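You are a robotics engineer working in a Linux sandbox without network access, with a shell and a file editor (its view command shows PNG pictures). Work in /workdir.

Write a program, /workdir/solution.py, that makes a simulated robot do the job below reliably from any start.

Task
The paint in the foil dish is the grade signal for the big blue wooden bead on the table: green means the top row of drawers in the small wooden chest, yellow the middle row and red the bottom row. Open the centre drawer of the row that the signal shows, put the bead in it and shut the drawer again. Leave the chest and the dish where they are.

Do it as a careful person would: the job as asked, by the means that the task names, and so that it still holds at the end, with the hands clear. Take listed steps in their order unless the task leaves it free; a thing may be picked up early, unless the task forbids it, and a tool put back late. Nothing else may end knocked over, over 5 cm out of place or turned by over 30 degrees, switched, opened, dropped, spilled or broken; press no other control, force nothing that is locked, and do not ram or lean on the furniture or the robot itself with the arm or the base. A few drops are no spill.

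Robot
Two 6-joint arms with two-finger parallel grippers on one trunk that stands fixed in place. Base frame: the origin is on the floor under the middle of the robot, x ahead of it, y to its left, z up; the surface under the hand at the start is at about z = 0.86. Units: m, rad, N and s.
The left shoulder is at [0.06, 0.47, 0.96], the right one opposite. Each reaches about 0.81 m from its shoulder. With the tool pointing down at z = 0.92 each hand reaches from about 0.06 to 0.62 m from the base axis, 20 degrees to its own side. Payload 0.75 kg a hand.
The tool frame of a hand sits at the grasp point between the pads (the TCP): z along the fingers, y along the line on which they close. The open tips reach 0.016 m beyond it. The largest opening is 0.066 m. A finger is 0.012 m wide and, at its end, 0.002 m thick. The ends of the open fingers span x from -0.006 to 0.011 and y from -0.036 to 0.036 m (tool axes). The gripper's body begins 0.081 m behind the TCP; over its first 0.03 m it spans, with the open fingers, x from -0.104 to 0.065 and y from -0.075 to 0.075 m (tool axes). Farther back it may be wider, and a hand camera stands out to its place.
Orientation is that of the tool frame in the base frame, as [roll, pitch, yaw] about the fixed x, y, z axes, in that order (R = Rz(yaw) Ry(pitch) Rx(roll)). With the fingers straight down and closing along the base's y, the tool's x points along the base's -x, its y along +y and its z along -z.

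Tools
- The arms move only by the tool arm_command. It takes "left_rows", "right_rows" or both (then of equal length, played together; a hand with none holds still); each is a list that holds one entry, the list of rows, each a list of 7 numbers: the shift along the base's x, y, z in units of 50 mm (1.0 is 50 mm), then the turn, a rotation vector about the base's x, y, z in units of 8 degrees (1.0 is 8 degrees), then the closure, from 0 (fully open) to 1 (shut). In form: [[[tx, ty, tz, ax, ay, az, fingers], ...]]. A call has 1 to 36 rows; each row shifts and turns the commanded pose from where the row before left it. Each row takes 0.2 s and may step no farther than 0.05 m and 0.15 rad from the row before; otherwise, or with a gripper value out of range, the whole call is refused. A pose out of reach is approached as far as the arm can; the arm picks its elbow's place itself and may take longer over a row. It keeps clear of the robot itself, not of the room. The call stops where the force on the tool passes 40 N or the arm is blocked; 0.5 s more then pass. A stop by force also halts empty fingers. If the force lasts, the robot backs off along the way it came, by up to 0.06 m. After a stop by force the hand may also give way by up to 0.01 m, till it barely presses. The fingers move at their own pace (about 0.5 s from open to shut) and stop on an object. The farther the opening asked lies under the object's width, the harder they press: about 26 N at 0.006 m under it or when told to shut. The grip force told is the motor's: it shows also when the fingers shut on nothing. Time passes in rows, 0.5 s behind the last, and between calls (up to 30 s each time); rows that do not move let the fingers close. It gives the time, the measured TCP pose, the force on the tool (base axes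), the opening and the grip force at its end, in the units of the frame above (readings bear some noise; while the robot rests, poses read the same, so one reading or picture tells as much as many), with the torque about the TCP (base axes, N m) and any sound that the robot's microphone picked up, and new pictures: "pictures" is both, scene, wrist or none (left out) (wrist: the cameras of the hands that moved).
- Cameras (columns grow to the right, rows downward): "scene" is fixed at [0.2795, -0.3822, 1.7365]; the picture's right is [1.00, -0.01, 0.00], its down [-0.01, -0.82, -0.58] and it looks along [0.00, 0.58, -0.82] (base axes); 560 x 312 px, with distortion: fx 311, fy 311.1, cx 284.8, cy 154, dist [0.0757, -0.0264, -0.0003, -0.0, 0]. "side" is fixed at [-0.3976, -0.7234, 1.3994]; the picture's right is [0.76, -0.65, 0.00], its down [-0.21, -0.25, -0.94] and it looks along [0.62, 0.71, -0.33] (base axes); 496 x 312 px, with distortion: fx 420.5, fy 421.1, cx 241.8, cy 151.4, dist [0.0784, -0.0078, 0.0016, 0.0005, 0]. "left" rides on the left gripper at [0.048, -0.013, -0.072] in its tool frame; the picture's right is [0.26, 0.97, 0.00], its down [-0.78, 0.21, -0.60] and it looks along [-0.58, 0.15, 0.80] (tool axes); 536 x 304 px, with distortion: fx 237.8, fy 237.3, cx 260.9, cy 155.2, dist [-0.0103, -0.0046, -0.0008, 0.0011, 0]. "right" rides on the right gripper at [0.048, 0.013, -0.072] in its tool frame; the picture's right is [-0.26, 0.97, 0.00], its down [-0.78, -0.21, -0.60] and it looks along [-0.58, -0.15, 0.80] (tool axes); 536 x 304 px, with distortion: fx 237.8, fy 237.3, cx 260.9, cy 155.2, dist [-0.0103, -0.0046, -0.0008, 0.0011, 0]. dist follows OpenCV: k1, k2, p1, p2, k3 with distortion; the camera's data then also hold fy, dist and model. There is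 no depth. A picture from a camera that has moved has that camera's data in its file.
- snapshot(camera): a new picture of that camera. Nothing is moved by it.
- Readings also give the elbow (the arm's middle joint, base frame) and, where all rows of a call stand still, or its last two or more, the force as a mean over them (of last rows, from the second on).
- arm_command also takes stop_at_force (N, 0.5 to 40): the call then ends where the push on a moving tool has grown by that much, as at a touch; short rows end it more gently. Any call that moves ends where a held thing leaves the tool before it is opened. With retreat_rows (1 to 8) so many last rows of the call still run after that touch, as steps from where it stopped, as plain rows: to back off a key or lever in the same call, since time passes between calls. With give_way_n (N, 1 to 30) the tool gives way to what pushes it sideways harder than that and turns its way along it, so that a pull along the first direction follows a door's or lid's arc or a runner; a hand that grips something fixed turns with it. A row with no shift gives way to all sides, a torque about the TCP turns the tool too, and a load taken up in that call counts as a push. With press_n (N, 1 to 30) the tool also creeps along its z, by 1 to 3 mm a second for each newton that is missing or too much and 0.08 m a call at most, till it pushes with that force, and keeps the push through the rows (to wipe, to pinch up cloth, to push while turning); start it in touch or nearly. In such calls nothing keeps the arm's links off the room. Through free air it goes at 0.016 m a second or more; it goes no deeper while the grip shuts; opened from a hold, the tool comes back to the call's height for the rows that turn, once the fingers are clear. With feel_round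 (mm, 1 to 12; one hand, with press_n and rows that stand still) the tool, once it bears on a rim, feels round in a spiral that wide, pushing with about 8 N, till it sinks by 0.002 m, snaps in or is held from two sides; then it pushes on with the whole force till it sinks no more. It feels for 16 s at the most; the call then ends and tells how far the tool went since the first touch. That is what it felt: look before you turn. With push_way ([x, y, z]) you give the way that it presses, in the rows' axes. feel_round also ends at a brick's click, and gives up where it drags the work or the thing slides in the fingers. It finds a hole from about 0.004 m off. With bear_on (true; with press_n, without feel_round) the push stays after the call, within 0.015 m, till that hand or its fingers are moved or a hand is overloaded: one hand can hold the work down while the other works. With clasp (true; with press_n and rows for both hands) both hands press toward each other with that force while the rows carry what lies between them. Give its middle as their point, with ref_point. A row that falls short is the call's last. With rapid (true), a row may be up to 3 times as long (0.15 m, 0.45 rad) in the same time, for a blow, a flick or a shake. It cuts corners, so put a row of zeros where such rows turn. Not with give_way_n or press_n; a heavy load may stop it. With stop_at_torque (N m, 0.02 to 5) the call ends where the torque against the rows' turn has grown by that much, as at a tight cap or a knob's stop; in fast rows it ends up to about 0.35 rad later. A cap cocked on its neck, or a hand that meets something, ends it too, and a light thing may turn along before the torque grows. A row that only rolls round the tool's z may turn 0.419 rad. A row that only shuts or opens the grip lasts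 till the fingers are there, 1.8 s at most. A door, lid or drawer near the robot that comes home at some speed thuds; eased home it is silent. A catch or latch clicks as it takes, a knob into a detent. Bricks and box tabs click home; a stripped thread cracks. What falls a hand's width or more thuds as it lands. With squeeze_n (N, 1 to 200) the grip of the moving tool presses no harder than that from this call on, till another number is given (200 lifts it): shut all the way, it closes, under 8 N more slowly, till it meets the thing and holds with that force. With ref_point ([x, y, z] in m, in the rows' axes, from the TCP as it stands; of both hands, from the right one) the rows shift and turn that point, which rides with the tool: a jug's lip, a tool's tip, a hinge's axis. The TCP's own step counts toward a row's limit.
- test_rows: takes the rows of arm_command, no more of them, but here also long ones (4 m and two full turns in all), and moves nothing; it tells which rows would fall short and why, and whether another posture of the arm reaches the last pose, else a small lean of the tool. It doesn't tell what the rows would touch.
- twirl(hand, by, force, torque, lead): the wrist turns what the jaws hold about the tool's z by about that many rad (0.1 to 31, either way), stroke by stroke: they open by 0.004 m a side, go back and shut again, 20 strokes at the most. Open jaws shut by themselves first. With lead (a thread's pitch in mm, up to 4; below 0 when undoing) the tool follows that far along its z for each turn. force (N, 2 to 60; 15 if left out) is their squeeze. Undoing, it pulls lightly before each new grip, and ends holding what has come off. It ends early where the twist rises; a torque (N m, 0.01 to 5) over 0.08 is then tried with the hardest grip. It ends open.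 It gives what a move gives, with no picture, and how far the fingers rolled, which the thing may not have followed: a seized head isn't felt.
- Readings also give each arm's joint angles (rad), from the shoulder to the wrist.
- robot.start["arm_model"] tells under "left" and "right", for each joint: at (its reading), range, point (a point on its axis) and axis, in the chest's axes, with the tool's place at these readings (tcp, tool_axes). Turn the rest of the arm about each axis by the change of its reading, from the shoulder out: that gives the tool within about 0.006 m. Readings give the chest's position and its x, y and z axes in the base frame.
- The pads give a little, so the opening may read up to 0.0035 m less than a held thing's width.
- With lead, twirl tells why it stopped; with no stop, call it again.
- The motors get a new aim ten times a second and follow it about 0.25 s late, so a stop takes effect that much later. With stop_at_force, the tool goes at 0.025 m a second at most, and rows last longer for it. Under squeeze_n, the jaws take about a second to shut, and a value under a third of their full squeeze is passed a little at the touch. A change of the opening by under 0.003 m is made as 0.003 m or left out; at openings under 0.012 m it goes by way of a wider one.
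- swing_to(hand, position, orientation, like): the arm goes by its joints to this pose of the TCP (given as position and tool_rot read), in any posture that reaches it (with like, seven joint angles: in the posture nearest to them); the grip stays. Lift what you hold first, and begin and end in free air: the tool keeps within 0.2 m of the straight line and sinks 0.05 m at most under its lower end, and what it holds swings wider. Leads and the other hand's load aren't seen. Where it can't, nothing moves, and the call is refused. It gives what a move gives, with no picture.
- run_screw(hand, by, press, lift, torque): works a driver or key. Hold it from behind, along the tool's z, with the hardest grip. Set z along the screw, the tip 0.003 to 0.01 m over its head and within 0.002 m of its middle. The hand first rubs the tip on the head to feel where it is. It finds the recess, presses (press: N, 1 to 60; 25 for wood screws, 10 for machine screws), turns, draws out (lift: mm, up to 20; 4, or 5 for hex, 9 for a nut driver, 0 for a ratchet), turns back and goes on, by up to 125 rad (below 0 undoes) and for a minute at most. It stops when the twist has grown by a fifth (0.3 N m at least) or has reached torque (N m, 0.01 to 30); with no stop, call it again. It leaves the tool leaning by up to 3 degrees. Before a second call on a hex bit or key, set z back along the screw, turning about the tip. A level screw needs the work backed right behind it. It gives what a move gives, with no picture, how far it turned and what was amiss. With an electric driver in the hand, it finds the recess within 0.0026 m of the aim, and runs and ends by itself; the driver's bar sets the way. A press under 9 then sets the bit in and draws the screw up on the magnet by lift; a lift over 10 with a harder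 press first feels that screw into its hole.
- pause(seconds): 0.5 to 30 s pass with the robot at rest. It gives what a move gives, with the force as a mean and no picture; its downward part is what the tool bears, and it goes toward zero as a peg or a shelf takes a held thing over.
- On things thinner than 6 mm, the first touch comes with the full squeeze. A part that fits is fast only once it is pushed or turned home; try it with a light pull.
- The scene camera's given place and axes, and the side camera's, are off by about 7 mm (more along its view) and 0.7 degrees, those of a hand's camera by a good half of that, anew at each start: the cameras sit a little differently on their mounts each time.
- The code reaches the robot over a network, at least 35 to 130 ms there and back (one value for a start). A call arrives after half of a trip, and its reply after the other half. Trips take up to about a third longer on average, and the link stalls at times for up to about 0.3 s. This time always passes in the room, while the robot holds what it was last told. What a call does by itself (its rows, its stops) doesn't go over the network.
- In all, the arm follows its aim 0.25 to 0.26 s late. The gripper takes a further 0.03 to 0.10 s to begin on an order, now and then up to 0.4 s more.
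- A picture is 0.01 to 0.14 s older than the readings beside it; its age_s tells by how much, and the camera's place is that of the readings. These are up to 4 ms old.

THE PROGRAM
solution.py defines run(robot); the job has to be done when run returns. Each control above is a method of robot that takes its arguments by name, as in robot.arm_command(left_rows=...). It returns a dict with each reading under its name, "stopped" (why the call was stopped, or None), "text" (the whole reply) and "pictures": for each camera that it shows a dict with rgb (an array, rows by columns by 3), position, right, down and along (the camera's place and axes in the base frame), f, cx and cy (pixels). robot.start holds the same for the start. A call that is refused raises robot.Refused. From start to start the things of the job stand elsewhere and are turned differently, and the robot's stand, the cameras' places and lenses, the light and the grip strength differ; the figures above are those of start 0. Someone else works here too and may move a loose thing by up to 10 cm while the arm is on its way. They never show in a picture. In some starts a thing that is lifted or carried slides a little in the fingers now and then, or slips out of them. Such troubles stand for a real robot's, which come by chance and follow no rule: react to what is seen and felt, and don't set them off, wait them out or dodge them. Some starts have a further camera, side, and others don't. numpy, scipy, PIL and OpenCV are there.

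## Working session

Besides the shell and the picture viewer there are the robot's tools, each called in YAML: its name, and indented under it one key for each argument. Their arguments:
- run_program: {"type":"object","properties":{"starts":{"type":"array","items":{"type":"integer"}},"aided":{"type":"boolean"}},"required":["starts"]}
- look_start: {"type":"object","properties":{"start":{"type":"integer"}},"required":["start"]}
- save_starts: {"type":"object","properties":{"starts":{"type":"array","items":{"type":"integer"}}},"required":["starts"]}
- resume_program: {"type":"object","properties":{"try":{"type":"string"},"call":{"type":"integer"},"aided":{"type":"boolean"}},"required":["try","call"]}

Start 0 reads:
time: 0.0
left_position: [0.3005, 0.4696, 1.1706]
left_tool_rot: [3.142, -0.007, -3.14]
left_contact_force: [0.9, -0.4, 0.0]
left_moment: [0.02, -0.05, 0.0]
left_width: 0.066
left_grasp_force: 0.1
left_joint angles: [0.002, -0.323, 0.0, 1.527, 0.0, 1.943, 0.003]
left_elbow: [0.0219, 0.4701, 1.263]
right_position: [0.2675, -0.1126, 1.1733]
right_tool_rot: [-3.131, -0.006, -3.142]
right_contact_force: [0.7, 1.4, 0.3]
right_moment: [0.0, -0.06, -0.01]
right_width: 0.066
right_grasp_force: 0.2
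right_joint angles: [1.044, 0.339, 0.0, 0.71, 0.0, 2.107, 1.044]
right_elbow: [0.1379, -0.3349, 1.223]
chest position: [0.0, -0.0, 0.9601]
chest axes: [[1.0, -0.0004, 0.0], [0.0004, 1.0, 0.0], [0.0, 0.0, 1.0]]
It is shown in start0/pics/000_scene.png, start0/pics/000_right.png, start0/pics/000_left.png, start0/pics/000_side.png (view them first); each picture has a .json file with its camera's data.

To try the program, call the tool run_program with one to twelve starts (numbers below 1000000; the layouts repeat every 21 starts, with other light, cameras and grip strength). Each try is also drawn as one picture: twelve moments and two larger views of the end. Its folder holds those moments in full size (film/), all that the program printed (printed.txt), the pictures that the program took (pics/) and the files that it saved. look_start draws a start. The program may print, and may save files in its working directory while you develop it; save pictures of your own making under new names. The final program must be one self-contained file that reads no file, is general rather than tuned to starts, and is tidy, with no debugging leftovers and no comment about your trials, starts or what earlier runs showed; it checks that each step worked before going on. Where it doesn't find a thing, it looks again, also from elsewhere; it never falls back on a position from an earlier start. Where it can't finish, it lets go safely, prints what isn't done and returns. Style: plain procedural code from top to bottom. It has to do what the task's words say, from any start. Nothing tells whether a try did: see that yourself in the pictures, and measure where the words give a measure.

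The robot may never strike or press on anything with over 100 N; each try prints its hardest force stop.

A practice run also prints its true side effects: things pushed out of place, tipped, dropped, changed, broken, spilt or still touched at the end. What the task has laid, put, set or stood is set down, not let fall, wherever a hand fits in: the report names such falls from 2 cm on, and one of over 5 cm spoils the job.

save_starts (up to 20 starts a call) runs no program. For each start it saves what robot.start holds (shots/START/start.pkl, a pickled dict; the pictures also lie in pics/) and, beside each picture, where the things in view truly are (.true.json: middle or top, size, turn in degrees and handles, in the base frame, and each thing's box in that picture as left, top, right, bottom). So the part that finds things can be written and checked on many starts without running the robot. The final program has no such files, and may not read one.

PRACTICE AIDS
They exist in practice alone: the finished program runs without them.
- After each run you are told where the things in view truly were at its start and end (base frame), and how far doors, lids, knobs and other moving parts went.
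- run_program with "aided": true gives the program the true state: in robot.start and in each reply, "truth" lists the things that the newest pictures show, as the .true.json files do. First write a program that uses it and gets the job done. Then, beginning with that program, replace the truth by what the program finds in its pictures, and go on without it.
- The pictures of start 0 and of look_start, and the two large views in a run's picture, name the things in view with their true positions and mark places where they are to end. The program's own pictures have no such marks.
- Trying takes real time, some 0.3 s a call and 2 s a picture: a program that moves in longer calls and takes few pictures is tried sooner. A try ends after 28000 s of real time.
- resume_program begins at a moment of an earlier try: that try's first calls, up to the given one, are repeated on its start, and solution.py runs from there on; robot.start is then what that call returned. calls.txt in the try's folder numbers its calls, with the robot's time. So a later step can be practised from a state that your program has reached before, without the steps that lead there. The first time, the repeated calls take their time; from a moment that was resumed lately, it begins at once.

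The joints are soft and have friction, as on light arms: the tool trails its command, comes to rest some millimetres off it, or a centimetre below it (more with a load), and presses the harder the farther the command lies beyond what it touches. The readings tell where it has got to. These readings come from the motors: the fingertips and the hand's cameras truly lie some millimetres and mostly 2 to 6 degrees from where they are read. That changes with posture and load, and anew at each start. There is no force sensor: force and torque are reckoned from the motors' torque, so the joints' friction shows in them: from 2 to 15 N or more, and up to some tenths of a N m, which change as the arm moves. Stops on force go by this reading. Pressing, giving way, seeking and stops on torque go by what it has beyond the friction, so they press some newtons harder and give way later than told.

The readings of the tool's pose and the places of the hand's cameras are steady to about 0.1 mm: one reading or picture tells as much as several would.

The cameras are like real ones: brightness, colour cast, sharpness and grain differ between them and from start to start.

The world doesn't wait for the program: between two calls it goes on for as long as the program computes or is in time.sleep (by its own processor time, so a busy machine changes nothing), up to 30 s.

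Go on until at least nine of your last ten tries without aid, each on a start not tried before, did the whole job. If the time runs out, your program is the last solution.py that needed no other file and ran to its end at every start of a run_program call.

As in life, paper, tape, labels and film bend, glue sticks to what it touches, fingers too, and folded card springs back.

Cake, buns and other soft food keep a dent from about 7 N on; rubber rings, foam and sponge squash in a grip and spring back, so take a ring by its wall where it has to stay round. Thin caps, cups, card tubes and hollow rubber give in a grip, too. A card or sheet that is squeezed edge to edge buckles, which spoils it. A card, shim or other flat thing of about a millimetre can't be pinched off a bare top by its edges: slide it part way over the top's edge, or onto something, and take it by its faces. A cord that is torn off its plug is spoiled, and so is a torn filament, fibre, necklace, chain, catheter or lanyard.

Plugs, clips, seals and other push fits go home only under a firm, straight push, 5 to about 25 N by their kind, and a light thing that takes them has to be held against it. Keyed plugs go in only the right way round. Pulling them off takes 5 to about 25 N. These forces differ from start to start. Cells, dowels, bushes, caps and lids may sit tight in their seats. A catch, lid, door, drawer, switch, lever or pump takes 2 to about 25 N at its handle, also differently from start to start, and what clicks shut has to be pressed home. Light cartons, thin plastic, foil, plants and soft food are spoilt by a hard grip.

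```bash
cd /workdir; ls -laR . | head -50; cat start0/pics/*.json; nproc; free -g; python3 -c "import cv2, numpy, scipy; print(cv2.__version__, numpy.__version__, scipy.__version__)"; pip list 2>/dev/null
```

```text
.:
total 16
drwxr-xr-x  4 agent agent 4096 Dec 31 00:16 .
drwxr-xr-x 22 root  root  4096 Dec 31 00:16 ..
drwxr-xr-x  2 agent agent 4096 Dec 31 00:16 pics
drwxr-xr-x  3 agent agent 4096 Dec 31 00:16 start0

./pics:
total 8
drwxr-xr-x 2 agent agent 4096 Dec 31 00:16 .
drwxr-xr-x 4 agent agent 4096 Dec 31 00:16 ..

./start0:
total 12
drwxr-xr-x 3 agent agent 4096 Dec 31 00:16 .
drwxr-xr-x 4 agent agent 4096 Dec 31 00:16 ..
drwxr-xr-x 2 agent agent 4096 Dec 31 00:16 pics

./start0/pics:
total 992
drwxr-xr-x 2 agent agent   4096 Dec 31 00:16 .
drwxr-xr-x 3 agent agent   4096 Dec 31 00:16 ..
-rw-r--r-- 1 agent agent    277 Jan  1  1970 000_left.json
-rw-r--r-- 1 agent agent 222705 Jan  1  1970 000_left.png
-rw-r--r-- 1 agent agent    280 Jan  1  1970 000_right.json
-rw-r--r-- 1 agent agent 228494 Jan  1  1970 000_right.png
-rw-r--r-- 1 agent agent    271 Jan  1  1970 000_scene.json
-rw-r--r-- 1 agent agent 267693 Jan  1  1970 000_scene.png
-rw-r--r-- 1 agent agent    277 Jan  1  1970 000_side.json
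-rw-r--r-- 1 agent agent 263971 Jan  1  1970 000_side.png
{"position": [0.2535, 0.4557, 1.2422], "right": [-0.2572, 0.9664, 0.0028], "down": [0.7792, 0.2057, 0.5921], "along": [0.5715, 0.1544, -0.8059], "f": 237.8, "cx": 260.9, "cy": 155.2, "fy": 237.3, "dist": [-0.0103, -0.0046, -0.0008, 0.0011, 0], "model": "radial", "age_s": 0.04}{"position": [0.2186, -0.102, 1.2463], "right": [0.2562, 0.9666, -0.0108], "down": [0.7791, -0.1999, 0.5942], "along": [0.5721, -0.1607, -0.8042], "f": 237.8, "cx": 260.9, "cy": 155.2, "fy": 237.3, "dist": [-0.0103, -0.0046, -0.0008, 0.0011, 0], "model": "radial", "age_s": 0.021}{"position": [0.2795, -0.3822, 1.7365], "right": [1.0, -0.0072, 0.0], "down": [-0.0059, -0.8174, -0.576], "along": [0.0041, 0.576, -0.8175], "f": 311.0, "cx": 284.8, "cy": 154.0, "fy": 311.1, "dist": [0.0757, -0.0264, -0.0003, -0.0, 0], "model": "radial", "age_s": 0.053}{"position": [-0.3976, -0.7234, 1.3994], "right": [0.756, -0.6545, 0.0], "down": [-0.2144, -0.2476, -0.9449], "along": [0.6184, 0.7143, -0.3275], "f": 420.5, "cx": 241.8, "cy": 151.4, "fy": 421.1, "dist": [0.0784, -0.0078, 0.0016, 0.0005, 0], "model": "radial", "age_s": 0.093}2
               total        used        free      shared  buff/cache   available
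Mem:               3           0           3           0           0           3
Swap:              0           0           0
4.12.0 2.3.5 1.16.1
```

View /workdir/start0/pics/000_scene.png

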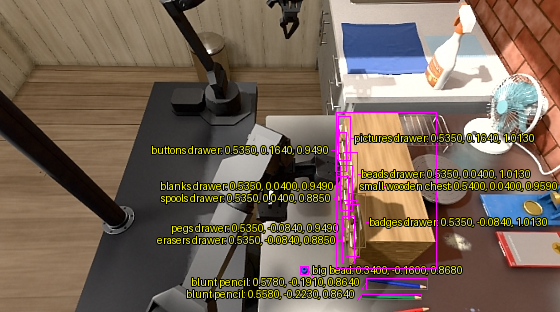

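View /workdir/start0/pics/000_right.png

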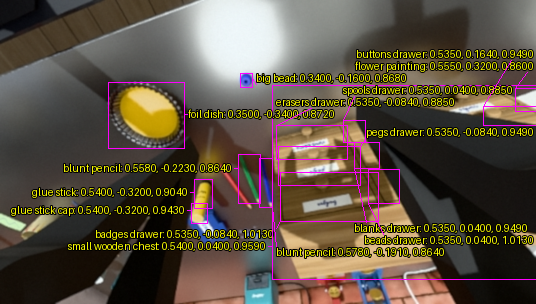

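View /workdir/start0/pics/000_left.png

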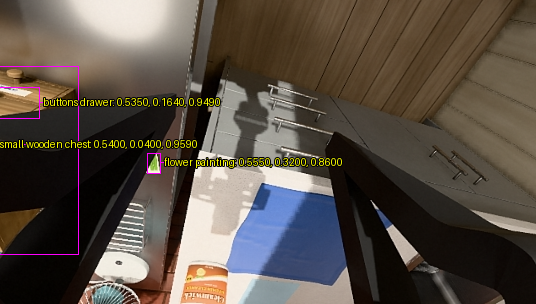

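View /workdir/start0/pics/000_side.png

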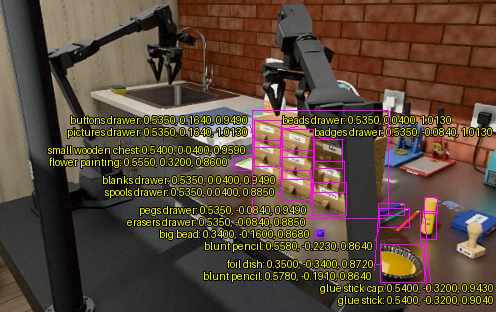

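save_starts:
  starts: [0,1,2,3,4,5,6,7,8,9,10,11,12,13,14,15,16,17,18,19]

```text
shots/0: start.pkl, pics/000_scene.true.json, pics/000_right.true.json, pics/000_left.true.json, pics/000_side.true.json
shots/1: start.pkl, pics/000_scene.true.json, pics/000_right.true.json, pics/000_left.true.json, pics/000_side.true.json
shots/2: start.pkl, pics/000_scene.true.json, pics/000_right.true.json, pics/000_left.true.json, pics/000_side.true.json
shots/3: start.pkl, pics/000_scene.true.json, pics/000_right.true.json, pics/000_left.true.json, pics/000_side.true.json
shots/4: start.pkl, pics/000_scene.true.json, pics/000_right.true.json, pics/000_left.true.json, pics/000_side.true.json
shots/5: start.pkl, pics/000_scene.true.json, pics/000_right.true.json, pics/000_left.true.json, pics/000_side.true.json
shots/6: start.pkl, pics/000_scene.true.json, pics/000_right.true.json, pics/000_left.true.json, pics/000_side.true.json
shots/7: start.pkl, pics/000_scene.true.json, pics/000_right.true.json, pics/000_left.true.json, pics/000_side.true.json
shots/8: start.pkl, pics/000_scene.true.json, pics/000_right.true.json, pics/000_left.true.json, pics/000_side.true.json
shots/9: start.pkl, pics/000_scene.true.json, pics/000_right.true.json, pics/000_left.true.json, pics/000_side.true.json
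shots/10: start.pkl, pics/000_scene.true.json, pics/000_right.true.json, pics/000_left.true.json, pics/000_side.true.json
shots/11: start.pkl, pics/000_scene.true.json, pics/000_right.true.json, pics/000_left.true.json, pics/000_side.true.json
shots/12: start.pkl, pics/000_scene.true.json, pics/000_right.true.json, pics/000_left.true.json, pics/000_side.true.json
shots/13: start.pkl, pics/000_scene.true.json, pics/000_right.true.json, pics/000_left.true.json, pics/000_side.true.json
shots/14: start.pkl, pics/000_scene.true.json, pics/000_right.true.json, pics/000_left.true.json, pics/000_side.true.json
shots/15: start.pkl, pics/000_scene.true.json, pics/000_right.true.json, pics/000_left.true.json, pics/000_side.true.json
shots/16: start.pkl, pics/000_scene.true.json, pics/000_right.true.json, pics/000_left.true.json, pics/000_side.true.json
shots/17: start.pkl, pics/000_scene.true.json, pics/000_right.true.json, pics/000_left.true.json, pics/000_side.true.json
shots/18: start.pkl, pics/000_scene.true.json, pics/000_right.true.json, pics/000_left.true.json, pics/000_side.true.json
shots/19: start.pkl, pics/000_scene.true.json, pics/000_right.true.json, pics/000_left.true.json, pics/000_side.true.json
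```

```bash
cd /workdir; ls -R shots | head -40; cat shots/0/pics/*scene*.true.json
```

```text
shots:
0
1
10
11
12
13
14
15
16
17
18
19
2
3
4
5
6
7
8
9

shots/0:
pics
start.pkl

shots/0/pics:
000_left.json
000_left.png
000_left.true.json
000_right.json
000_right.png
000_right.true.json
000_scene.json
000_scene.png
000_scene.true.json
000_side.json
000_side.png
000_side.true.json

{"time_s": 0.0, "things": [{"name": "blanks drawer", "centre": [0.535, 0.04, 0.949], "handles": [[0.451, 0.04, 0.949]], "moves": "slides", "axis": [-1.0, 0.0, 0.0], "now": 0.0, "shut_open": [0.0, 0.11], "box": [340, 165, 352, 210]}, {"name": "big bead", "centre": [0.34, -0.16, 0.868], "size": [0.02, 0.02, 0.016], "yaw": 180.0, "tilt": 0, "foot_top_z": [0.86, 0.876], "box": [300, 266, 308, 274]}, {"name": "badges drawer", "centre": [0.535, -0.084, 1.013], "handles": [[0.451, -0.084, 1.013]], "moves": "slides", "axis": [-1.0, 0.0, 0.0], "now": 0.0, "shut_open": [0.0, 0.11], "box": [349, 193, 365, 247]}, {"name": "beads drawer", "centre": [0.535, 0.04, 1.013], "handles": [[0.451, 0.04, 1.013]], "moves": "slides", "axis": [-1.0, 0.0, 0.0], "now": 0.0, "shut_open": [0.0, 0.11], "box": [343, 152, 357, 200]}, {"name": "pegs drawer", "centre": [0.535, -0.084, 0.949], "handles": [[0.451, -0.084, 0.949]], "moves": "slides", "axis": [-1.0, 0.0, 0.0], "now": 0.0, "shut_open": [0.0, 0.11], "box": [345, 204, 359, 256]}, {"name": "small wooden chest", "centre": [0.54, 0.04, 0.959], "size": [0.15, 0.378, 0.198], "yaw": 180.0, "tilt": 0, "foot_top_z": [0.86, 1.058], "box": [336, 112, 436, 268]}, {"name": "foil dish", "centre": [0.35, -0.34, 0.872], "size": [0.124, 0.12, 0.024], "yaw": 180.0, "tilt": 0, "foot_top_z": [0.86, 0.884]}, {"name": "erasers drawer", "centre": [0.535, -0.084, 0.885], "handles": [[0.451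, -0.084, 0.885]], "moves": "slides", "axis": [-1.0, 0.0, 0.0], "now": 0.0, "shut_open": [0.0, 0.11], "box": [342, 216, 354, 263]}, {"name": "glue stick cap", "centre": [0.54, -0.32, 0.943], "size": [0.026, 0.026, 0.029], "yaw": -90.0, "tilt": 0, "foot_top_z": [0.928, 0.957]}, {"name": "pictures drawer", "centre": [0.535, 0.164, 1.013], "handles": [[0.451, 0.164, 1.013]], "moves": "slides", "axis": [-1.0, 0.0, 0.0], "now": 0.0, "shut_open": [0.0, 0.11], "box": [338, 116, 350, 160]}, {"name": "spools drawer", "centre": [0.535, 0.04, 0.885], "handles": [[0.451, 0.04, 0.885]], "moves": "slides", "axis": [-1.0, 0.0, 0.0], "now": 0.0, "shut_open": [0.0, 0.11], "box": [337, 176, 348, 219]}, {"name": "flower painting", "centre": [0.555, 0.32, 0.86], "size": [0.125, 0.078, 0.001], "yaw": -169.0, "tilt": 0, "foot_top_z": [0.86, 0.861]}, {"name": "blunt pencil", "centre": [0.558, -0.223, 0.864], "size": [0.007, 0.007, 0.15], "yaw": -91.0, "tilt": 90, "foot_top_z": [0.859, 0.869], "box": [361, 294, 421, 299]}, {"name": "glue stick", "centre": [0.54, -0.32, 0.904], "size": [0.024, 0.024, 0.089], "yaw": -90.0, "tilt": 0, "foot_top_z": [0.86, 0.949]}, {"name": "blunt pencil", "centre": [0.578, -0.191, 0.864], "size": [0.007, 0.007, 0.15], "yaw": -97.0, "tilt": 90, "foot_top_z": [0.859, 0.869], "box": [366, 278, 427, 289]}, {"name": "buttons drawer", "centre": [0.535, 0.164, 0.949], "handles": [[0.451, 0.164, 0.949]], "moves": "slides", "axis": [-1.0, 0.0, 0.0], "now": 0.0, "shut_open": [0.0, 0.11], "box": [335, 132, 346, 171]}]}
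```

save_starts:
  starts: [20,21,22,23,24,25,26,27,28,29,30,31,32,33,34,35,36,37,38,39]

```text
shots/20: start.pkl, pics/000_scene.true.json, pics/000_right.true.json, pics/000_left.true.json, pics/000_side.true.json
shots/21: start.pkl, pics/000_scene.true.json, pics/000_right.true.json, pics/000_left.true.json, pics/000_side.true.json
shots/22: start.pkl, pics/000_scene.true.json, pics/000_right.true.json, pics/000_left.true.json, pics/000_side.true.json
shots/23: start.pkl, pics/000_scene.true.json, pics/000_right.true.json, pics/000_left.true.json, pics/000_side.true.json
shots/24: start.pkl, pics/000_scene.true.json, pics/000_right.true.json, pics/000_left.true.json, pics/000_side.true.json
shots/25: start.pkl, pics/000_scene.true.json, pics/000_right.true.json, pics/000_left.true.json, pics/000_side.true.json
shots/26: start.pkl, pics/000_scene.true.json, pics/000_right.true.json, pics/000_left.true.json, pics/000_side.true.json
shots/27: start.pkl, pics/000_scene.true.json, pics/000_right.true.json, pics/000_left.true.json, pics/000_side.true.json
shots/28: start.pkl, pics/000_scene.true.json, pics/000_right.true.json, pics/000_left.true.json, pics/000_side.true.json
shots/29: start.pkl, pics/000_scene.true.json, pics/000_right.true.json, pics/000_left.true.json, pics/000_side.true.json
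shots/30: start.pkl, pics/000_scene.true.json, pics/000_right.true.json, pics/000_left.true.json, pics/000_side.true.json
shots/31: start.pkl, pics/000_scene.true.json, pics/000_right.true.json, pics/000_left.true.json, pics/000_side.true.json
shots/32: start.pkl, pics/000_scene.true.json, pics/000_right.true.json, pics/000_left.true.json, pics/000_side.true.json
shots/33: start.pkl, pics/000_scene.true.json, pics/000_right.true.json, pics/000_left.true.json, pics/000_side.true.json
shots/34: start.pkl, pics/000_scene.true.json, pics/000_right.true.json, pics/000_left.true.json, pics/000_side.true.json
shots/35: start.pkl, pics/000_scene.true.json, pics/000_right.true.json, pics/000_left.true.json, pics/000_side.true.json
shots/36: start.pkl, pics/000_scene.true.json, pics/000_right.true.json, pics/000_left.true.json, pics/000_side.true.json
shots/37: start.pkl, pics/000_scene.true.json, pics/000_right.true.json, pics/000_left.true.json, pics/000_side.true.json
shots/38: start.pkl, pics/000_scene.true.json, pics/000_right.true.json, pics/000_left.true.json, pics/000_side.true.json
shots/39: start.pkl, pics/000_scene.true.json, pics/000_right.true.json, pics/000_left.true.json, pics/000_side.true.json
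```

```bash
cd /workdir; cat > summ.py <<'E'
import pickle, json, glob, os, numpy as np
def truth(s):
    T={}
    for f in sorted(glob.glob(f'shots/{s}/pics/*.true.json')):
        for t in json.load(open(f))['things']:
            T.setdefault(t['name']+str(t['centre']),t)
    return list(T.values())
if __name__=='__main__':
  for s in sorted(int(x) for x in os.listdir('shots')):
    d=pickle.load(open(f'shots/{s}/start.pkl','rb'))
    T=truth(s)
    g=lambda n:[t for t in T if t['name']==n]
    o=f'{s:3d} {list(d["pictures"].keys())[3:]} '
    for n in ['small wooden chest','big bead','foil dish']:
        for t in g(n): o+=f' | {t["centre"]} {t["size"]} {t["yaw"]}'
    print(o)
    print('      L',d['left_position'],'R',d['right_position'], d['chest position'], [ (t['name'],t['centre']) for t in T if 'drawer' not in t['name'] and t['name'] not in ['small wooden chest','big bead','foil dish']])
E
python3 summ.py; python3 - <<'E'
import pickle
d=pickle.load(open('/workdir/shots/0/start.pkl','rb'))
for k,v in d.items():
    if k!='pictures': print(k,':',v)
for k,v in d['pictures'].items(): print(k,{a:(b if a!='rgb' else b.shape) for a,b in v.items()})
E
```

```text
  0 ['side']  | [0.54, 0.04, 0.959] [0.15, 0.378, 0.198] 180.0 | [0.34, -0.16, 0.868] [0.02, 0.02, 0.016] 180.0 | [0.35, -0.34, 0.872] [0.124, 0.12, 0.024] 180.0
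      L [0.3005, 0.4696, 1.1706] R [0.2675, -0.1126, 1.1733] [0.0, -0.0, 0.9601] [('glue stick cap', [0.54, -0.32, 0.943]), ('flower painting', [0.555, 0.32, 0.86]), ('blunt pencil', [0.558, -0.223, 0.864]), ('glue stick', [0.54, -0.32, 0.904]), ('blunt pencil', [0.578, -0.191, 0.864])]
  1 ['side']  | [0.54, 0.04, 0.959] [0.15, 0.378, 0.198] 180.0 | [0.34, -0.16, 0.868] [0.02, 0.02, 0.016] 180.0 | [0.35, -0.34, 0.872] [0.124, 0.12, 0.024] 180.0
      L [0.3004, 0.47, 1.1697] R [0.2704, -0.1047, 1.1732] [0.0, 0.0, 0.96] [('glue stick cap', [0.54, -0.32, 0.943]), ('flower painting', [0.555, 0.32, 0.86]), ('blunt pencil', [0.558, -0.223, 0.864]), ('glue stick', [0.54, -0.32, 0.904]), ('blunt pencil', [0.578, -0.191, 0.864])]
  2 ['side']  | [0.54, 0.04, 0.959] [0.15, 0.378, 0.198] -180.0 | [0.34, -0.16, 0.868] [0.02, 0.02, 0.016] -180.0 | [0.35, -0.34, 0.872] [0.124, 0.12, 0.024] -180.0
      L [0.2634, 0.123, 1.1739] R [0.2585, -0.1316, 1.1734] [0.0001, -0.0001, 0.96] [('glue stick cap', [0.54, -0.32, 0.943]), ('glue stick', [0.54, -0.32, 0.904]), ('blunt pencil', [0.558, -0.222, 0.864]), ('blunt pencil', [0.578, -0.191, 0.864])]
  3 ['side']  | [0.54, 0.04, 0.959] [0.15, 0.378, 0.198] -180.0 | [0.34, -0.16, 0.868] [0.02, 0.02, 0.016] -180.0 | [0.35, -0.34, 0.872] [0.124, 0.12, 0.024] -180.0
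      L [0.2659, 0.1173, 1.1733] R [0.2541, -0.1396, 1.1741] [-0.0001, -0.0001, 0.96] [('glue stick cap', [0.54, -0.32, 0.943]), ('glue stick', [0.54, -0.32, 0.904]), ('blunt pencil', [0.558, -0.222, 0.864]), ('blunt pencil', [0.578, -0.191, 0.864])]
  4 ['side']  | [0.54, 0.04, 0.959] [0.15, 0.378, 0.198] 180.0 | [0.34, -0.16, 0.868] [0.02, 0.02, 0.016] 180.0 | [0.35, -0.34, 0.872] [0.124, 0.12, 0.024] 180.0
      L [0.3007, 0.4703, 1.1713] R [0.2587, -0.1321, 1.1735] [-0.0, 0.0, 0.96] [('glue stick cap', [0.54, -0.32, 0.943]), ('flower painting', [0.555, 0.32, 0.86]), ('glue stick', [0.54, -0.32, 0.904]), ('blunt pencil', [0.558, -0.223, 0.864]), ('blunt pencil', [0.578, -0.191, 0.864])]
  5 ['side']  | [0.54, 0.04, 0.959] [0.15, 0.378, 0.198] -180.0 | [0.34, -0.16, 0.868] [0.02, 0.02, 0.016] -180.0 | [0.35, -0.34, 0.872] [0.124, 0.12, 0.024] -180.0
      L [0.2711, 0.1048, 1.1733] R [0.308, -0.1764, 1.1735] [-0.0, -0.0001, 0.9599] [('glue stick cap', [0.54, -0.32, 0.943]), ('glue stick', [0.54, -0.32, 0.904]), ('blunt pencil', [0.558, -0.222, 0.864]), ('blunt pencil', [0.578, -0.191, 0.864])]
  6 ['side']  | [0.54, 0.04, 0.959] [0.15, 0.378, 0.198] -180.0 | [0.34, -0.16, 0.868] [0.02, 0.02, 0.016] -180.0 | [0.35, -0.34, 0.872] [0.124, 0.12, 0.024] -180.0
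      L [0.2741, 0.0961, 1.173] R [0.2722, -0.101, 1.1736] [-0.0, -0.0001, 0.9599] [('glue stick cap', [0.54, -0.32, 0.943]), ('blunt pencil', [0.558, -0.222, 0.864]), ('blunt pencil', [0.578, -0.191, 0.864]), ('glue stick', [0.54, -0.32, 0.904])]
  7 ['side']  | [0.54, 0.04, 0.959] [0.15, 0.378, 0.198] -180.0 | [0.34, -0.16, 0.868] [0.02, 0.02, 0.016] -180.0 | [0.35, -0.34, 0.872] [0.124, 0.12, 0.024] -180.0
      L [0.2724, 0.1002, 1.1731] R [0.3075, -0.1768, 1.1736] [0.0001, 0.0002, 0.96] [('glue stick cap', [0.54, -0.32, 0.943]), ('glue stick', [0.54, -0.32, 0.904]), ('blunt pencil', [0.558, -0.222, 0.864]), ('blunt pencil', [0.578, -0.191, 0.864])]
  8 ['side']  | [0.54, 0.04, 0.959] [0.15, 0.378, 0.198] 180.0 | [0.34, -0.16, 0.868] [0.02, 0.02, 0.016] 180.0 | [0.35, -0.34, 0.872] [0.124, 0.12, 0.024] 180.0
      L [0.2746, 0.0935, 1.1726] R [0.261, -0.1262, 1.1739] [-0.0001, -0.0002, 0.9598] [('glue stick cap', [0.54, -0.32, 0.943]), ('glue stick', [0.54, -0.32, 0.904]), ('blunt pencil', [0.558, -0.223, 0.864]), ('blunt pencil', [0.578, -0.191, 0.864])]
  9 ['side']  | [0.54, 0.04, 0.959] [0.15, 0.378, 0.198] -180.0 | [0.34, -0.16, 0.868] [0.02, 0.02, 0.016] -180.0 | [0.35, -0.34, 0.872] [0.124, 0.12, 0.024] -180.0
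      L [0.2642, 0.1206, 1.1727] R [0.2551, -0.139, 1.174] [0.0001, 0.0001, 0.9598] [('glue stick cap', [0.54, -0.32, 0.943]), ('glue stick', [0.54, -0.32, 0.904]), ('blunt pencil', [0.558, -0.222, 0.864]), ('blunt pencil', [0.578, -0.191, 0.864])]
 10 ['side']  | [0.54, 0.04, 0.959] [0.15, 0.378, 0.198] 180.0 | [0.34, -0.16, 0.868] [0.02, 0.02, 0.016] 180.0 | [0.35, -0.34, 0.872] [0.124, 0.12, 0.024] 180.0
      L [0.2639, 0.1221, 1.1727] R [0.2526, -0.1421, 1.1744] [-0.0001, 0.0001, 0.9598] [('glue stick cap', [0.54, -0.32, 0.943]), ('glue stick', [0.54, -0.32, 0.904]), ('blunt pencil', [0.558, -0.223, 0.864])]
 11 ['side']  | [0.54, 0.04, 0.959] [0.15, 0.378, 0.198] 180.0 | [0.34, -0.16, 0.868] [0.02, 0.02, 0.016] 180.0 | [0.35, -0.34, 0.872] [0.124, 0.12, 0.024] 180.0
      L [0.2596, 0.1302, 1.1737] R [0.2691, -0.1091, 1.1728] [-0.0001, 0.0001, 0.9602] [('glue stick cap', [0.54, -0.32, 0.943]), ('blunt pencil', [0.558, -0.223, 0.864]), ('glue stick', [0.54, -0.32, 0.904]), ('blunt pencil', [0.578, -0.191, 0.864])]
 12 ['side']  | [0.54, 0.04, 0.959] [0.15, 0.378, 0.198] -180.0 | [0.34, -0.16, 0.868] [0.02, 0.02, 0.016] -180.0 | [0.35, -0.34, 0.872] [0.124, 0.12, 0.024] -180.0
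      L [0.2681, 0.1125, 1.1738] R [0.2533, -0.1418, 1.1739] [-0.0, -0.0001, 0.9599] [('glue stick cap', [0.54, -0.32, 0.943]), ('glue stick', [0.54, -0.32, 0.904]), ('blunt pencil', [0.558, -0.222, 0.864]), ('blunt pencil', [0.578, -0.191, 0.864])]
 13 ['side']  | [0.54, 0.04, 0.959] [0.15, 0.378, 0.198] 180.0 | [0.34, -0.16, 0.868] [0.02, 0.02, 0.016] 180.0 | [0.35, -0.34, 0.872] [0.124, 0.12, 0.024] 180.0
      L [0.274, 0.096, 1.1732] R [0.27, -0.1069, 1.1729] [0.0001, 0.0001, 0.9601] [('glue stick cap', [0.54, -0.32, 0.943]), ('blunt pencil', [0.558, -0.223, 0.864]), ('glue stick', [0.54, -0.32, 0.904]), ('blunt pencil', [0.578, -0.191, 0.864])]
 14 ['side']  | [0.54, 0.04, 0.959] [0.15, 0.378, 0.198] 180.0 | [0.34, -0.16, 0.868] [0.02, 0.02, 0.016] 180.0 | [0.35, -0.34, 0.872] [0.124, 0.12, 0.024] 180.0
      L [0.2633, 0.1238, 1.1729] R [0.2627, -0.1242, 1.1741] [-0.0, 0.0, 0.96] [('glue stick cap', [0.54, -0.32, 0.943]), ('glue stick', [0.54, -0.32, 0.904]), ('blunt pencil', [0.558, -0.223, 0.864]), ('blunt pencil', [0.578, -0.191, 0.864])]
 15 ['side']  | [0.54, 0.04, 0.959] [0.15, 0.378, 0.198] 180.0 | [0.34, -0.16, 0.868] [0.02, 0.02, 0.016] 180.0 | [0.35, -0.34, 0.872] [0.124, 0.12, 0.024] 180.0
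      L [0.3005, 0.4699, 1.1687] R [0.2554, -0.1365, 1.1733] [0.0, 0.0, 0.9601] [('glue stick cap', [0.54, -0.32, 0.943]), ('flower painting', [0.555, 0.32, 0.86]), ('glue stick', [0.54, -0.32, 0.904]), ('blunt pencil', [0.558, -0.223, 0.864]), ('blunt pencil', [0.578, -0.191, 0.864])]
 16 ['side']  | [0.54, 0.04, 0.959] [0.15, 0.378, 0.198] 180.0 | [0.34, -0.16, 0.868] [0.02, 0.02, 0.016] 180.0 | [0.35, -0.34, 0.872] [0.124, 0.12, 0.024] 180.0
      L [0.2609, 0.1268, 1.1732] R [0.2699, -0.1074, 1.1736] [0.0001, -0.0002, 0.96] [('glue stick cap', [0.54, -0.32, 0.943]), ('blunt pencil', [0.558, -0.223, 0.864]), ('glue stick', [0.54, -0.32, 0.904]), ('blunt pencil', [0.578, -0.191, 0.864])]
 17 ['side']  | [0.54, 0.04, 0.959] [0.15, 0.378, 0.198] 180.0 | [0.34, -0.16, 0.868] [0.02, 0.02, 0.016] 180.0 | [0.35, -0.34, 0.872] [0.124, 0.12, 0.024] 180.0
      L [0.3005, 0.4701, 1.1699] R [0.2706, -0.1059, 1.1732] [-0.0001, 0.0, 0.9601] [('glue stick cap', [0.54, -0.32, 0.943]), ('flower painting', [0.555, 0.32, 0.86]), ('blunt pencil', [0.558, -0.223, 0.864]), ('glue stick', [0.54, -0.32, 0.904]), ('blunt pencil', [0.578, -0.191, 0.864])]
 18 ['side']  | [0.54, 0.04, 0.959] [0.15, 0.378, 0.198] 180.0 | [0.34, -0.16, 0.868] [0.02, 0.02, 0.016] 180.0 | [0.35, -0.34, 0.872] [0.124, 0.12, 0.024] 180.0
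      L [0.2645, 0.1197, 1.1739] R [0.2676, -0.1126, 1.173] [-0.0, -0.0001, 0.9601] [('glue stick cap', [0.54, -0.32, 0.943]), ('blunt pencil', [0.558, -0.223, 0.864]), ('glue stick', [0.54, -0.32, 0.904]), ('blunt pencil', [0.578, -0.191, 0.864])]
 19 ['side']  | [0.54, 0.04, 0.959] [0.15, 0.378, 0.198] 180.0 | [0.34, -0.16, 0.868] [0.02, 0.02, 0.016] 180.0 | [0.35, -0.34, 0.872] [0.124, 0.12, 0.024] 180.0
      L [0.2647, 0.1202, 1.1734] R [0.2698, -0.1072, 1.1739] [-0.0, -0.0001, 0.96] [('glue stick cap', [0.54, -0.32, 0.943]), ('blunt pencil', [0.558, -0.223, 0.864]), ('glue stick', [0.54, -0.32, 0.904]), ('blunt pencil', [0.578, -0.191, 0.864])]
 20 ['side']  | [0.54, 0.04, 0.959] [0.15, 0.378, 0.198] -180.0 | [0.34, -0.16, 0.868] [0.02, 0.02, 0.016] -180.0 | [0.35, -0.34, 0.872] [0.124, 0.12, 0.024] -180.0
      L [0.2693, 0.1081, 1.1737] R [0.3075, -0.1769, 1.1742] [-0.0001, -0.0001, 0.9602] [('glue stick cap', [0.54, -0.32, 0.943]), ('glue stick', [0.54, -0.32, 0.904]), ('blunt pencil', [0.558, -0.222, 0.864]), ('blunt pencil', [0.578, -0.191, 0.864])]
 21 ['side']  | [0.54, 0.04, 0.959] [0.15, 0.378, 0.198] 180.0 | [0.34, -0.16, 0.868] [0.02, 0.02, 0.016] 180.0 | [0.35, -0.34, 0.872] [0.124, 0.12, 0.024] 180.0
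      L [0.3008, 0.4696, 1.1706] R [0.2641, -0.1198, 1.1735] [-0.0001, -0.0, 0.9601] [('glue stick cap', [0.54, -0.32, 0.943]), ('flower painting', [0.555, 0.32, 0.86]), ('blunt pencil', [0.558, -0.223, 0.864]), ('glue stick', [0.54, -0.32, 0.904]), ('blunt pencil', [0.578, -0.191, 0.864])]
 22 ['side']  | [0.54, 0.04, 0.959] [0.15, 0.378, 0.198] 180.0 | [0.34, -0.16, 0.868] [0.02, 0.02, 0.016] 180.0 | [0.35, -0.34, 0.872] [0.124, 0.12, 0.024] 180.0
      L [0.2676, 0.112, 1.1738] R [0.2691, -0.1076, 1.1739] [-0.0001, 0.0, 0.9599] [('glue stick cap', [0.54, -0.32, 0.943]), ('blunt pencil', [0.558, -0.223, 0.864]), ('glue stick', [0.54, -0.32, 0.904]), ('blunt pencil', [0.578, -0.191, 0.864])]
 23 ['side']  | [0.54, 0.04, 0.959] [0.15, 0.378, 0.198] 180.0 | [0.34, -0.16, 0.868] [0.02, 0.02, 0.016] 180.0 | [0.35, -0.34, 0.872] [0.124, 0.12, 0.024] 180.0
      L [0.2664, 0.1167, 1.1737] R [0.2748, -0.0944, 1.1723] [0.0, 0.0, 0.9601] [('glue stick cap', [0.54, -0.32, 0.943]), ('blunt pencil', [0.558, -0.223, 0.864]), ('glue stick', [0.54, -0.32, 0.904]), ('blunt pencil', [0.578, -0.191, 0.864])]
 24 ['side']  | [0.54, 0.04, 0.959] [0.15, 0.378, 0.198] 180.0 | [0.34, -0.16, 0.868] [0.02, 0.02, 0.016] 180.0 | [0.35, -0.34, 0.872] [0.124, 0.12, 0.024] 180.0
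      L [0.2618, 0.1264, 1.1738] R [0.2626, -0.123, 1.1733] [0.0001, -0.0001, 0.9599] [('glue stick cap', [0.54, -0.32, 0.943]), ('blunt pencil', [0.558, -0.223, 0.864]), ('glue stick', [0.54, -0.32, 0.904]), ('blunt pencil', [0.578, -0.191, 0.864])]
 25 ['side']  | [0.54, 0.04, 0.959] [0.15, 0.378, 0.198] 180.0 | [0.34, -0.16, 0.868] [0.02, 0.02, 0.016] 180.0 | [0.35, -0.34, 0.872] [0.124, 0.12, 0.024] 180.0
      L [0.2616, 0.125, 1.1735] R [0.2619, -0.125, 1.1732] [-0.0001, 0.0, 0.9601] [('glue stick cap', [0.54, -0.32, 0.943]), ('glue stick', [0.54, -0.32, 0.904]), ('blunt pencil', [0.558, -0.223, 0.864]), ('blunt pencil', [0.578, -0.191, 0.864])]
 26 ['side']  | [0.54, 0.04, 0.959] [0.15, 0.378, 0.198] 180.0 | [0.34, -0.16, 0.868] [0.02, 0.02, 0.016] 180.0 | [0.35, -0.34, 0.872] [0.124, 0.12, 0.024] 180.0
      L [0.2659, 0.1173, 1.1736] R [0.2578, -0.1333, 1.1732] [-0.0001, 0.0001, 0.9599] [('glue stick cap', [0.54, -0.32, 0.943]), ('glue stick', [0.54, -0.32, 0.904]), ('blunt pencil', [0.558, -0.223, 0.864]), ('blunt pencil', [0.578, -0.191, 0.864])]
 27 ['side']  | [0.54, 0.04, 0.959] [0.15, 0.378, 0.198] 180.0 | [0.34, -0.16, 0.868] [0.02, 0.02, 0.016] 180.0 | [0.35, -0.34, 0.872] [0.124, 0.12, 0.024] 180.0
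      L [0.3007, 0.47, 1.1706] R [0.2574, -0.135, 1.1738] [-0.0001, 0.0001, 0.9599] [('glue stick cap', [0.54, -0.32, 0.943]), ('flower painting', [0.555, 0.32, 0.86]), ('glue stick', [0.54, -0.32, 0.904]), ('blunt pencil', [0.558, -0.223, 0.864])]
 28 ['side']  | [0.54, 0.04, 0.959] [0.15, 0.378, 0.198] 180.0 | [0.34, -0.16, 0.868] [0.02, 0.02, 0.016] 180.0 | [0.35, -0.34, 0.872] [0.124, 0.12, 0.024] 180.0
      L [0.3008, 0.4705, 1.1697] R [0.274, -0.0969, 1.1728] [-0.0, -0.0, 0.9601] [('glue stick cap', [0.54, -0.32, 0.943]), ('flower painting', [0.555, 0.32, 0.86]), ('blunt pencil', [0.558, -0.223, 0.864]), ('blunt pencil', [0.578, -0.191, 0.864]), ('glue stick', [0.54, -0.32, 0.904])]
 29 ['side']  | [0.54, 0.04, 0.959] [0.15, 0.378, 0.198] -180.0 | [0.34, -0.16, 0.868] [0.02, 0.02, 0.016] -180.0 | [0.35, -0.34, 0.872] [0.124, 0.12, 0.024] -180.0
      L [0.3004, 0.4699, 1.171] R [0.2585, -0.1319, 1.1737] [-0.0001, 0.0001, 0.96] [('glue stick cap', [0.54, -0.32, 0.943]), ('flower painting', [0.555, 0.32, 0.86]), ('glue stick', [0.54, -0.32, 0.904]), ('blunt pencil', [0.558, -0.222, 0.864]), ('blunt pencil', [0.578, -0.191, 0.864])]
 30 ['side']  | [0.54, 0.04, 0.959] [0.15, 0.378, 0.198] 180.0 | [0.34, -0.16, 0.868] [0.02, 0.02, 0.016] 180.0 | [0.35, -0.34, 0.872] [0.124, 0.12, 0.024] 180.0
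      L [0.3008, 0.4696, 1.1702] R [0.2708, -0.1051, 1.1735] [0.0001, 0.0001, 0.96] [('glue stick cap', [0.54, -0.32, 0.943]), ('flower painting', [0.555, 0.32, 0.86]), ('blunt pencil', [0.558, -0.223, 0.864]), ('glue stick', [0.54, -0.32, 0.904]), ('blunt pencil', [0.578, -0.191, 0.864])]
 31 ['side']  | [0.54, 0.04, 0.959] [0.15, 0.378, 0.198] -180.0 | [0.34, -0.16, 0.868] [0.02, 0.02, 0.016] -180.0 | [0.35, -0.34, 0.872] [0.124, 0.12, 0.024] -180.0
      L [0.2736, 0.0989, 1.1724] R [0.2585, -0.132, 1.174] [0.0001, -0.0, 0.96] [('glue stick cap', [0.54, -0.32, 0.943]), ('glue stick', [0.54, -0.32, 0.904]), ('blunt pencil', [0.558, -0.222, 0.864]), ('blunt pencil', [0.578, -0.191, 0.864])]
 32 ['side']  | [0.54, 0.04, 0.959] [0.15, 0.378, 0.198] 180.0 | [0.34, -0.16, 0.868] [0.02, 0.02, 0.016] 180.0 | [0.35, -0.34, 0.872] [0.124, 0.12, 0.024] 180.0
      L [0.2675, 0.1137, 1.1733] R [0.2743, -0.0958, 1.1728] [-0.0001, -0.0, 0.96] [('glue stick cap', [0.54, -0.32, 0.943]), ('blunt pencil', [0.558, -0.223, 0.864]), ('blunt pencil', [0.578, -0.191, 0.864]), ('glue stick', [0.54, -0.32, 0.904])]
 33 ['side']  | [0.54, 0.04, 0.959] [0.15, 0.378, 0.198] -180.0 | [0.34, -0.16, 0.868] [0.02, 0.02, 0.016] -180.0 | [0.35, -0.34, 0.872] [0.124, 0.12, 0.024] -180.0
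      L [0.2596, 0.1307, 1.1743] R [0.2648, -0.1173, 1.1729] [0.0, -0.0002, 0.9598] [('glue stick cap', [0.54, -0.32, 0.943]), ('blunt pencil', [0.558, -0.222, 0.864]), ('glue stick', [0.54, -0.32, 0.904]), ('blunt pencil', [0.578, -0.191, 0.864])]
 34 ['side']  | [0.54, 0.04, 0.959] [0.15, 0.378, 0.198] 180.0 | [0.34, -0.16, 0.868] [0.02, 0.02, 0.016] 180.0 | [0.35, -0.34, 0.872] [0.124, 0.12, 0.024] 180.0
      L [0.3001, 0.4699, 1.1709] R [0.2751, -0.0933, 1.1719] [0.0, -0.0001, 0.96] [('glue stick cap', [0.54, -0.32, 0.943]), ('flower painting', [0.555, 0.32, 0.86]), ('blunt pencil', [0.558, -0.223, 0.864]), ('blunt pencil', [0.578, -0.191, 0.864]), ('glue stick', [0.54, -0.32, 0.904])]
 35 ['side']  | [0.54, 0.04, 0.959] [0.15, 0.378, 0.198] 180.0 | [0.34, -0.16, 0.868] [0.02, 0.02, 0.016] 180.0 | [0.35, -0.34, 0.872] [0.124, 0.12, 0.024] 180.0
      L [0.2613, 0.1276, 1.1729] R [0.2539, -0.1408, 1.1744] [-0.0001, 0.0002, 0.9601] [('glue stick cap', [0.54, -0.32, 0.943]), ('glue stick', [0.54, -0.32, 0.904]), ('blunt pencil', [0.558, -0.223, 0.864]), ('blunt pencil', [0.578, -0.191, 0.864])]
 36 ['side']  | [0.54, 0.04, 0.959] [0.15, 0.378, 0.198] 180.0 | [0.34, -0.16, 0.868] [0.02, 0.02, 0.016] 180.0 | [0.35, -0.34, 0.872] [0.124, 0.12, 0.024] 180.0
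      L [0.2733, 0.0989, 1.1734] R [0.2703, -0.1039, 1.1735] [0.0001, -0.0001, 0.96] [('glue stick cap', [0.54, -0.32, 0.943]), ('blunt pencil', [0.558, -0.223, 0.864]), ('blunt pencil', [0.578, -0.191, 0.864]), ('glue stick', [0.54, -0.32, 0.904])]
 37 ['side']  | [0.54, 0.04, 0.959] [0.15, 0.378, 0.198] 180.0 | [0.34, -0.16, 0.868] [0.02, 0.02, 0.016] 180.0 | [0.35, -0.34, 0.872] [0.124, 0.12, 0.024] 180.0
      L [0.2653, 0.118, 1.1732] R [0.2606, -0.1278, 1.1741] [-0.0002, -0.0, 0.96] [('glue stick cap', [0.54, -0.32, 0.943]), ('glue stick', [0.54, -0.32, 0.904]), ('blunt pencil', [0.558, -0.223, 0.864]), ('blunt pencil', [0.578, -0.191, 0.864])]
 38 ['side']  | [0.54, 0.04, 0.959] [0.15, 0.378, 0.198] -180.0 | [0.34, -0.16, 0.868] [0.02, 0.02, 0.016] -180.0 | [0.35, -0.34, 0.872] [0.124, 0.12, 0.024] -180.0
      L [0.3004, 0.4702, 1.17] R [0.2626, -0.1243, 1.1734] [0.0001, 0.0001, 0.96] [('glue stick cap', [0.54, -0.32, 0.943]), ('flower painting', [0.555, 0.32, 0.86]), ('glue stick', [0.54, -0.32, 0.904]), ('blunt pencil', [0.558, -0.222, 0.864]), ('blunt pencil', [0.578, -0.191, 0.864])]
 39 ['side']  | [0.54, 0.04, 0.959] [0.15, 0.378, 0.198] 180.0 | [0.34, -0.16, 0.868] [0.02, 0.02, 0.016] 180.0 | [0.35, -0.34, 0.872] [0.124, 0.12, 0.024] 180.0
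      L [0.3006, 0.4697, 1.1724] R [0.2735, -0.0973, 1.1729] [0.0001, 0.0, 0.9602] [('glue stick cap', [0.54, -0.32, 0.943]), ('flower painting', [0.555, 0.32, 0.86]), ('blunt pencil', [0.558, -0.223, 0.864]), ('glue stick', [0.54, -0.32, 0.904]), ('blunt pencil', [0.578, -0.191, 0.864])]
stopped : None
text : time: 0.0
left_position: [0.3005, 0.4696, 1.1706]
left_tool_rot: [3.142, -0.007, -3.14]
left_contact_force: [0.9, -0.4, 0.0]
left_moment: [0.02, -0.05, 0.0]
left_width: 0.066
left_grasp_force: 0.1
left_joint angles: [0.002, -0.323, 0.0, 1.527, 0.0, 1.943, 0.003]
left_elbow: [0.0219, 0.4701, 1.263]
right_position: [0.2675, -0.1126, 1.1733]
right_tool_rot: [-3.131, -0.006, -3.142]
right_contact_force: [0.7, 1.4, 0.3]
right_moment: [0.0, -0.06, -0.01]
right_width: 0.066
right_grasp_force: 0.2
right_joint angles: [1.044, 0.339, 0.0, 0.71, 0.0, 2.107, 1.044]
right_elbow: [0.1379, -0.3349, 1.223]
chest position: [0.0, -0.0, 0.9601]
chest axes: [[1.0, -0.0004, 0.0], [0.0004, 1.0, 0.0], [0.0, 0.0, 1.0]]
time : 0.0
left_position : [0.3005, 0.4696, 1.1706]
left_tool_rot : [3.142, -0.007, -3.14]
left_contact_force : [0.9, -0.4, 0.0]
left_moment : [0.02, -0.05, 0.0]
left_width : 0.066
left_grasp_force : 0.1
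left_joint angles : [0.002, -0.323, 0.0, 1.527, 0.0, 1.943, 0.003]
left_elbow : [0.0219, 0.4701, 1.263]
right_position : [0.2675, -0.1126, 1.1733]
right_tool_rot : [-3.131, -0.006, -3.142]
right_contact_force : [0.7, 1.4, 0.3]
right_moment : [0.0, -0.06, -0.01]
right_width : 0.066
right_grasp_force : 0.2
right_joint angles : [1.044, 0.339, 0.0, 0.71, 0.0, 2.107, 1.044]
right_elbow : [0.1379, -0.3349, 1.223]
chest position : [0.0, -0.0, 0.9601]
chest axes : [[1.0, -0.0004, 0.0], [0.0004, 1.0, 0.0], [0.0, 0.0, 1.0]]
arm_model : {'left': {'at': [0.00192, -0.32201, 0.0, 1.52804, -0.00087, 1.94308, 0.00314], 'range': [[-3.05433, 3.05433], [-1.81514, 1.22173], [0.0, 0.0], [0.03491, 3.10669], [-3.05433, 3.05433], [-1.8326, 2.19911], [-3.05433, 3.05433]], 'point': [[0.06, 0.47, -0.0481], [0.06, 0.47, 0.0], [0.06, 0.47, 0.0], [0.0215, 0.4701, 0.3034], [0.2084, 0.4697, 0.3748], [0.3018, 0.4695, 0.4105], [0.301, 0.4696, 0.3057]], 'axis': [[0.0, 0.0, -1.0], [0.0019, 1.0, 0.0], [0.0, 0.0, 0.0], [0.0019, 1.0, 0.0], [-0.9342, 0.0018, -0.3568], [0.0016, 1.0, 0.0007], [0.0075, -0.0008, 1.0]], 'slides': [False, False, False, False, False, False, False], 'tcp': [0.3004, 0.4697, 0.2107], 'tool_axes': [[-1.0, -0.0023, 0.0067], [-0.0023, 1.0, 0.0008], [-0.0067, 0.0008, -1.0]]}, 'right': {'at': [1.04441, 0.33842, 0.0, 0.70965, 0.00087, 2.10591, 1.04353], 'range': [[-3.05433, 3.05433], [-1.81514, 1.22173], [0.0, 0.0], [0.03491, 3.10669], [-3.05433, 3.05433], [-1.8326, 2.19911], [-3.05433, 3.05433]], 'point': [[0.06, -0.47, -0.048], [0.06, -0.47, 0.0], [0.06, -0.47, 0.0], [0.1382, -0.3353, 0.2632], [0.2253, -0.1855, 0.3631], [0.2688, -0.1106, 0.413], [0.2681, -0.1117, 0.3083]], 'axis': [[0.0, 0.0, 1.0], [-0.8646, 0.5024, 0.0], [0.0, 0.0, 0.0], [-0.8646, 0.5024, 0.0], [0.4353, 0.7491, 0.4993], [-0.8649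, 0.502, 0.0008], [-0.0068, -0.0102, -0.9999]], 'slides': [False, False, False, False, False, False, False], 'tcp': [0.2675, -0.1126, 0.2133], 'tool_axes': [[-1.0, -0.0006, 0.006], [-0.0007, 0.9999, -0.0102], [-0.006, -0.0102, -0.9999]]}}
scene {'position': array([ 0.2795, -0.3822,  1.7365]), 'right': array([ 1.    , -0.0072,  0.    ]), 'down': array([-0.0059, -0.8174, -0.576 ]), 'along': array([ 0.0041,  0.576 , -0.8175]), 'f': 311.0, 'cx': 284.8, 'cy': 154.0, 'fy': 311.1, 'dist': array([ 0.0757, -0.0264, -0.0003, -0.    ,  0.    ]), 'model': 'radial', 'age_s': 0.053, 'rgb': (312, 560, 3)}
right {'position': array([ 0.2186, -0.102 ,  1.2463]), 'right': array([ 0.2562,  0.9666, -0.0108]), 'down': array([ 0.7791, -0.1999,  0.5942]), 'along': array([ 0.5721, -0.1607, -0.8042]), 'f': 237.8, 'cx': 260.9, 'cy': 155.2, 'fy': 237.3, 'dist': array([-0.0103, -0.0046, -0.0008,  0.0011,  0.    ]), 'model': 'radial', 'age_s': 0.021, 'rgb': (304, 536, 3)}
left {'position': array([0.2535, 0.4557, 1.2422]), 'right': array([-0.2572,  0.9664,  0.0028]), 'down': array([0.7792, 0.2057, 0.5921]), 'along': array([ 0.5715,  0.1544, -0.8059]), 'f': 237.8, 'cx': 260.9, 'cy': 155.2, 'fy': 237.3, 'dist': array([-0.0103, -0.0046, -0.0008,  0.0011,  0.    ]), 'model': 'radial', 'age_s': 0.04, 'rgb': (304, 536, 3)}
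side {'position': array([-0.3976, -0.7234,  1.3994]), 'right': array([ 0.756 , -0.6545,  0.    ]), 'down': array([-0.2144, -0.2476, -0.9449]), 'along': array([ 0.6184,  0.7143, -0.3275]), 'f': 420.5, 'cx': 241.8, 'cy': 151.4, 'fy': 421.1, 'dist': array([ 0.0784, -0.0078,  0.0016,  0.0005,  0.    ]), 'model': 'radial', 'age_s': 0.093, 'rgb': (312, 496, 3)}
```

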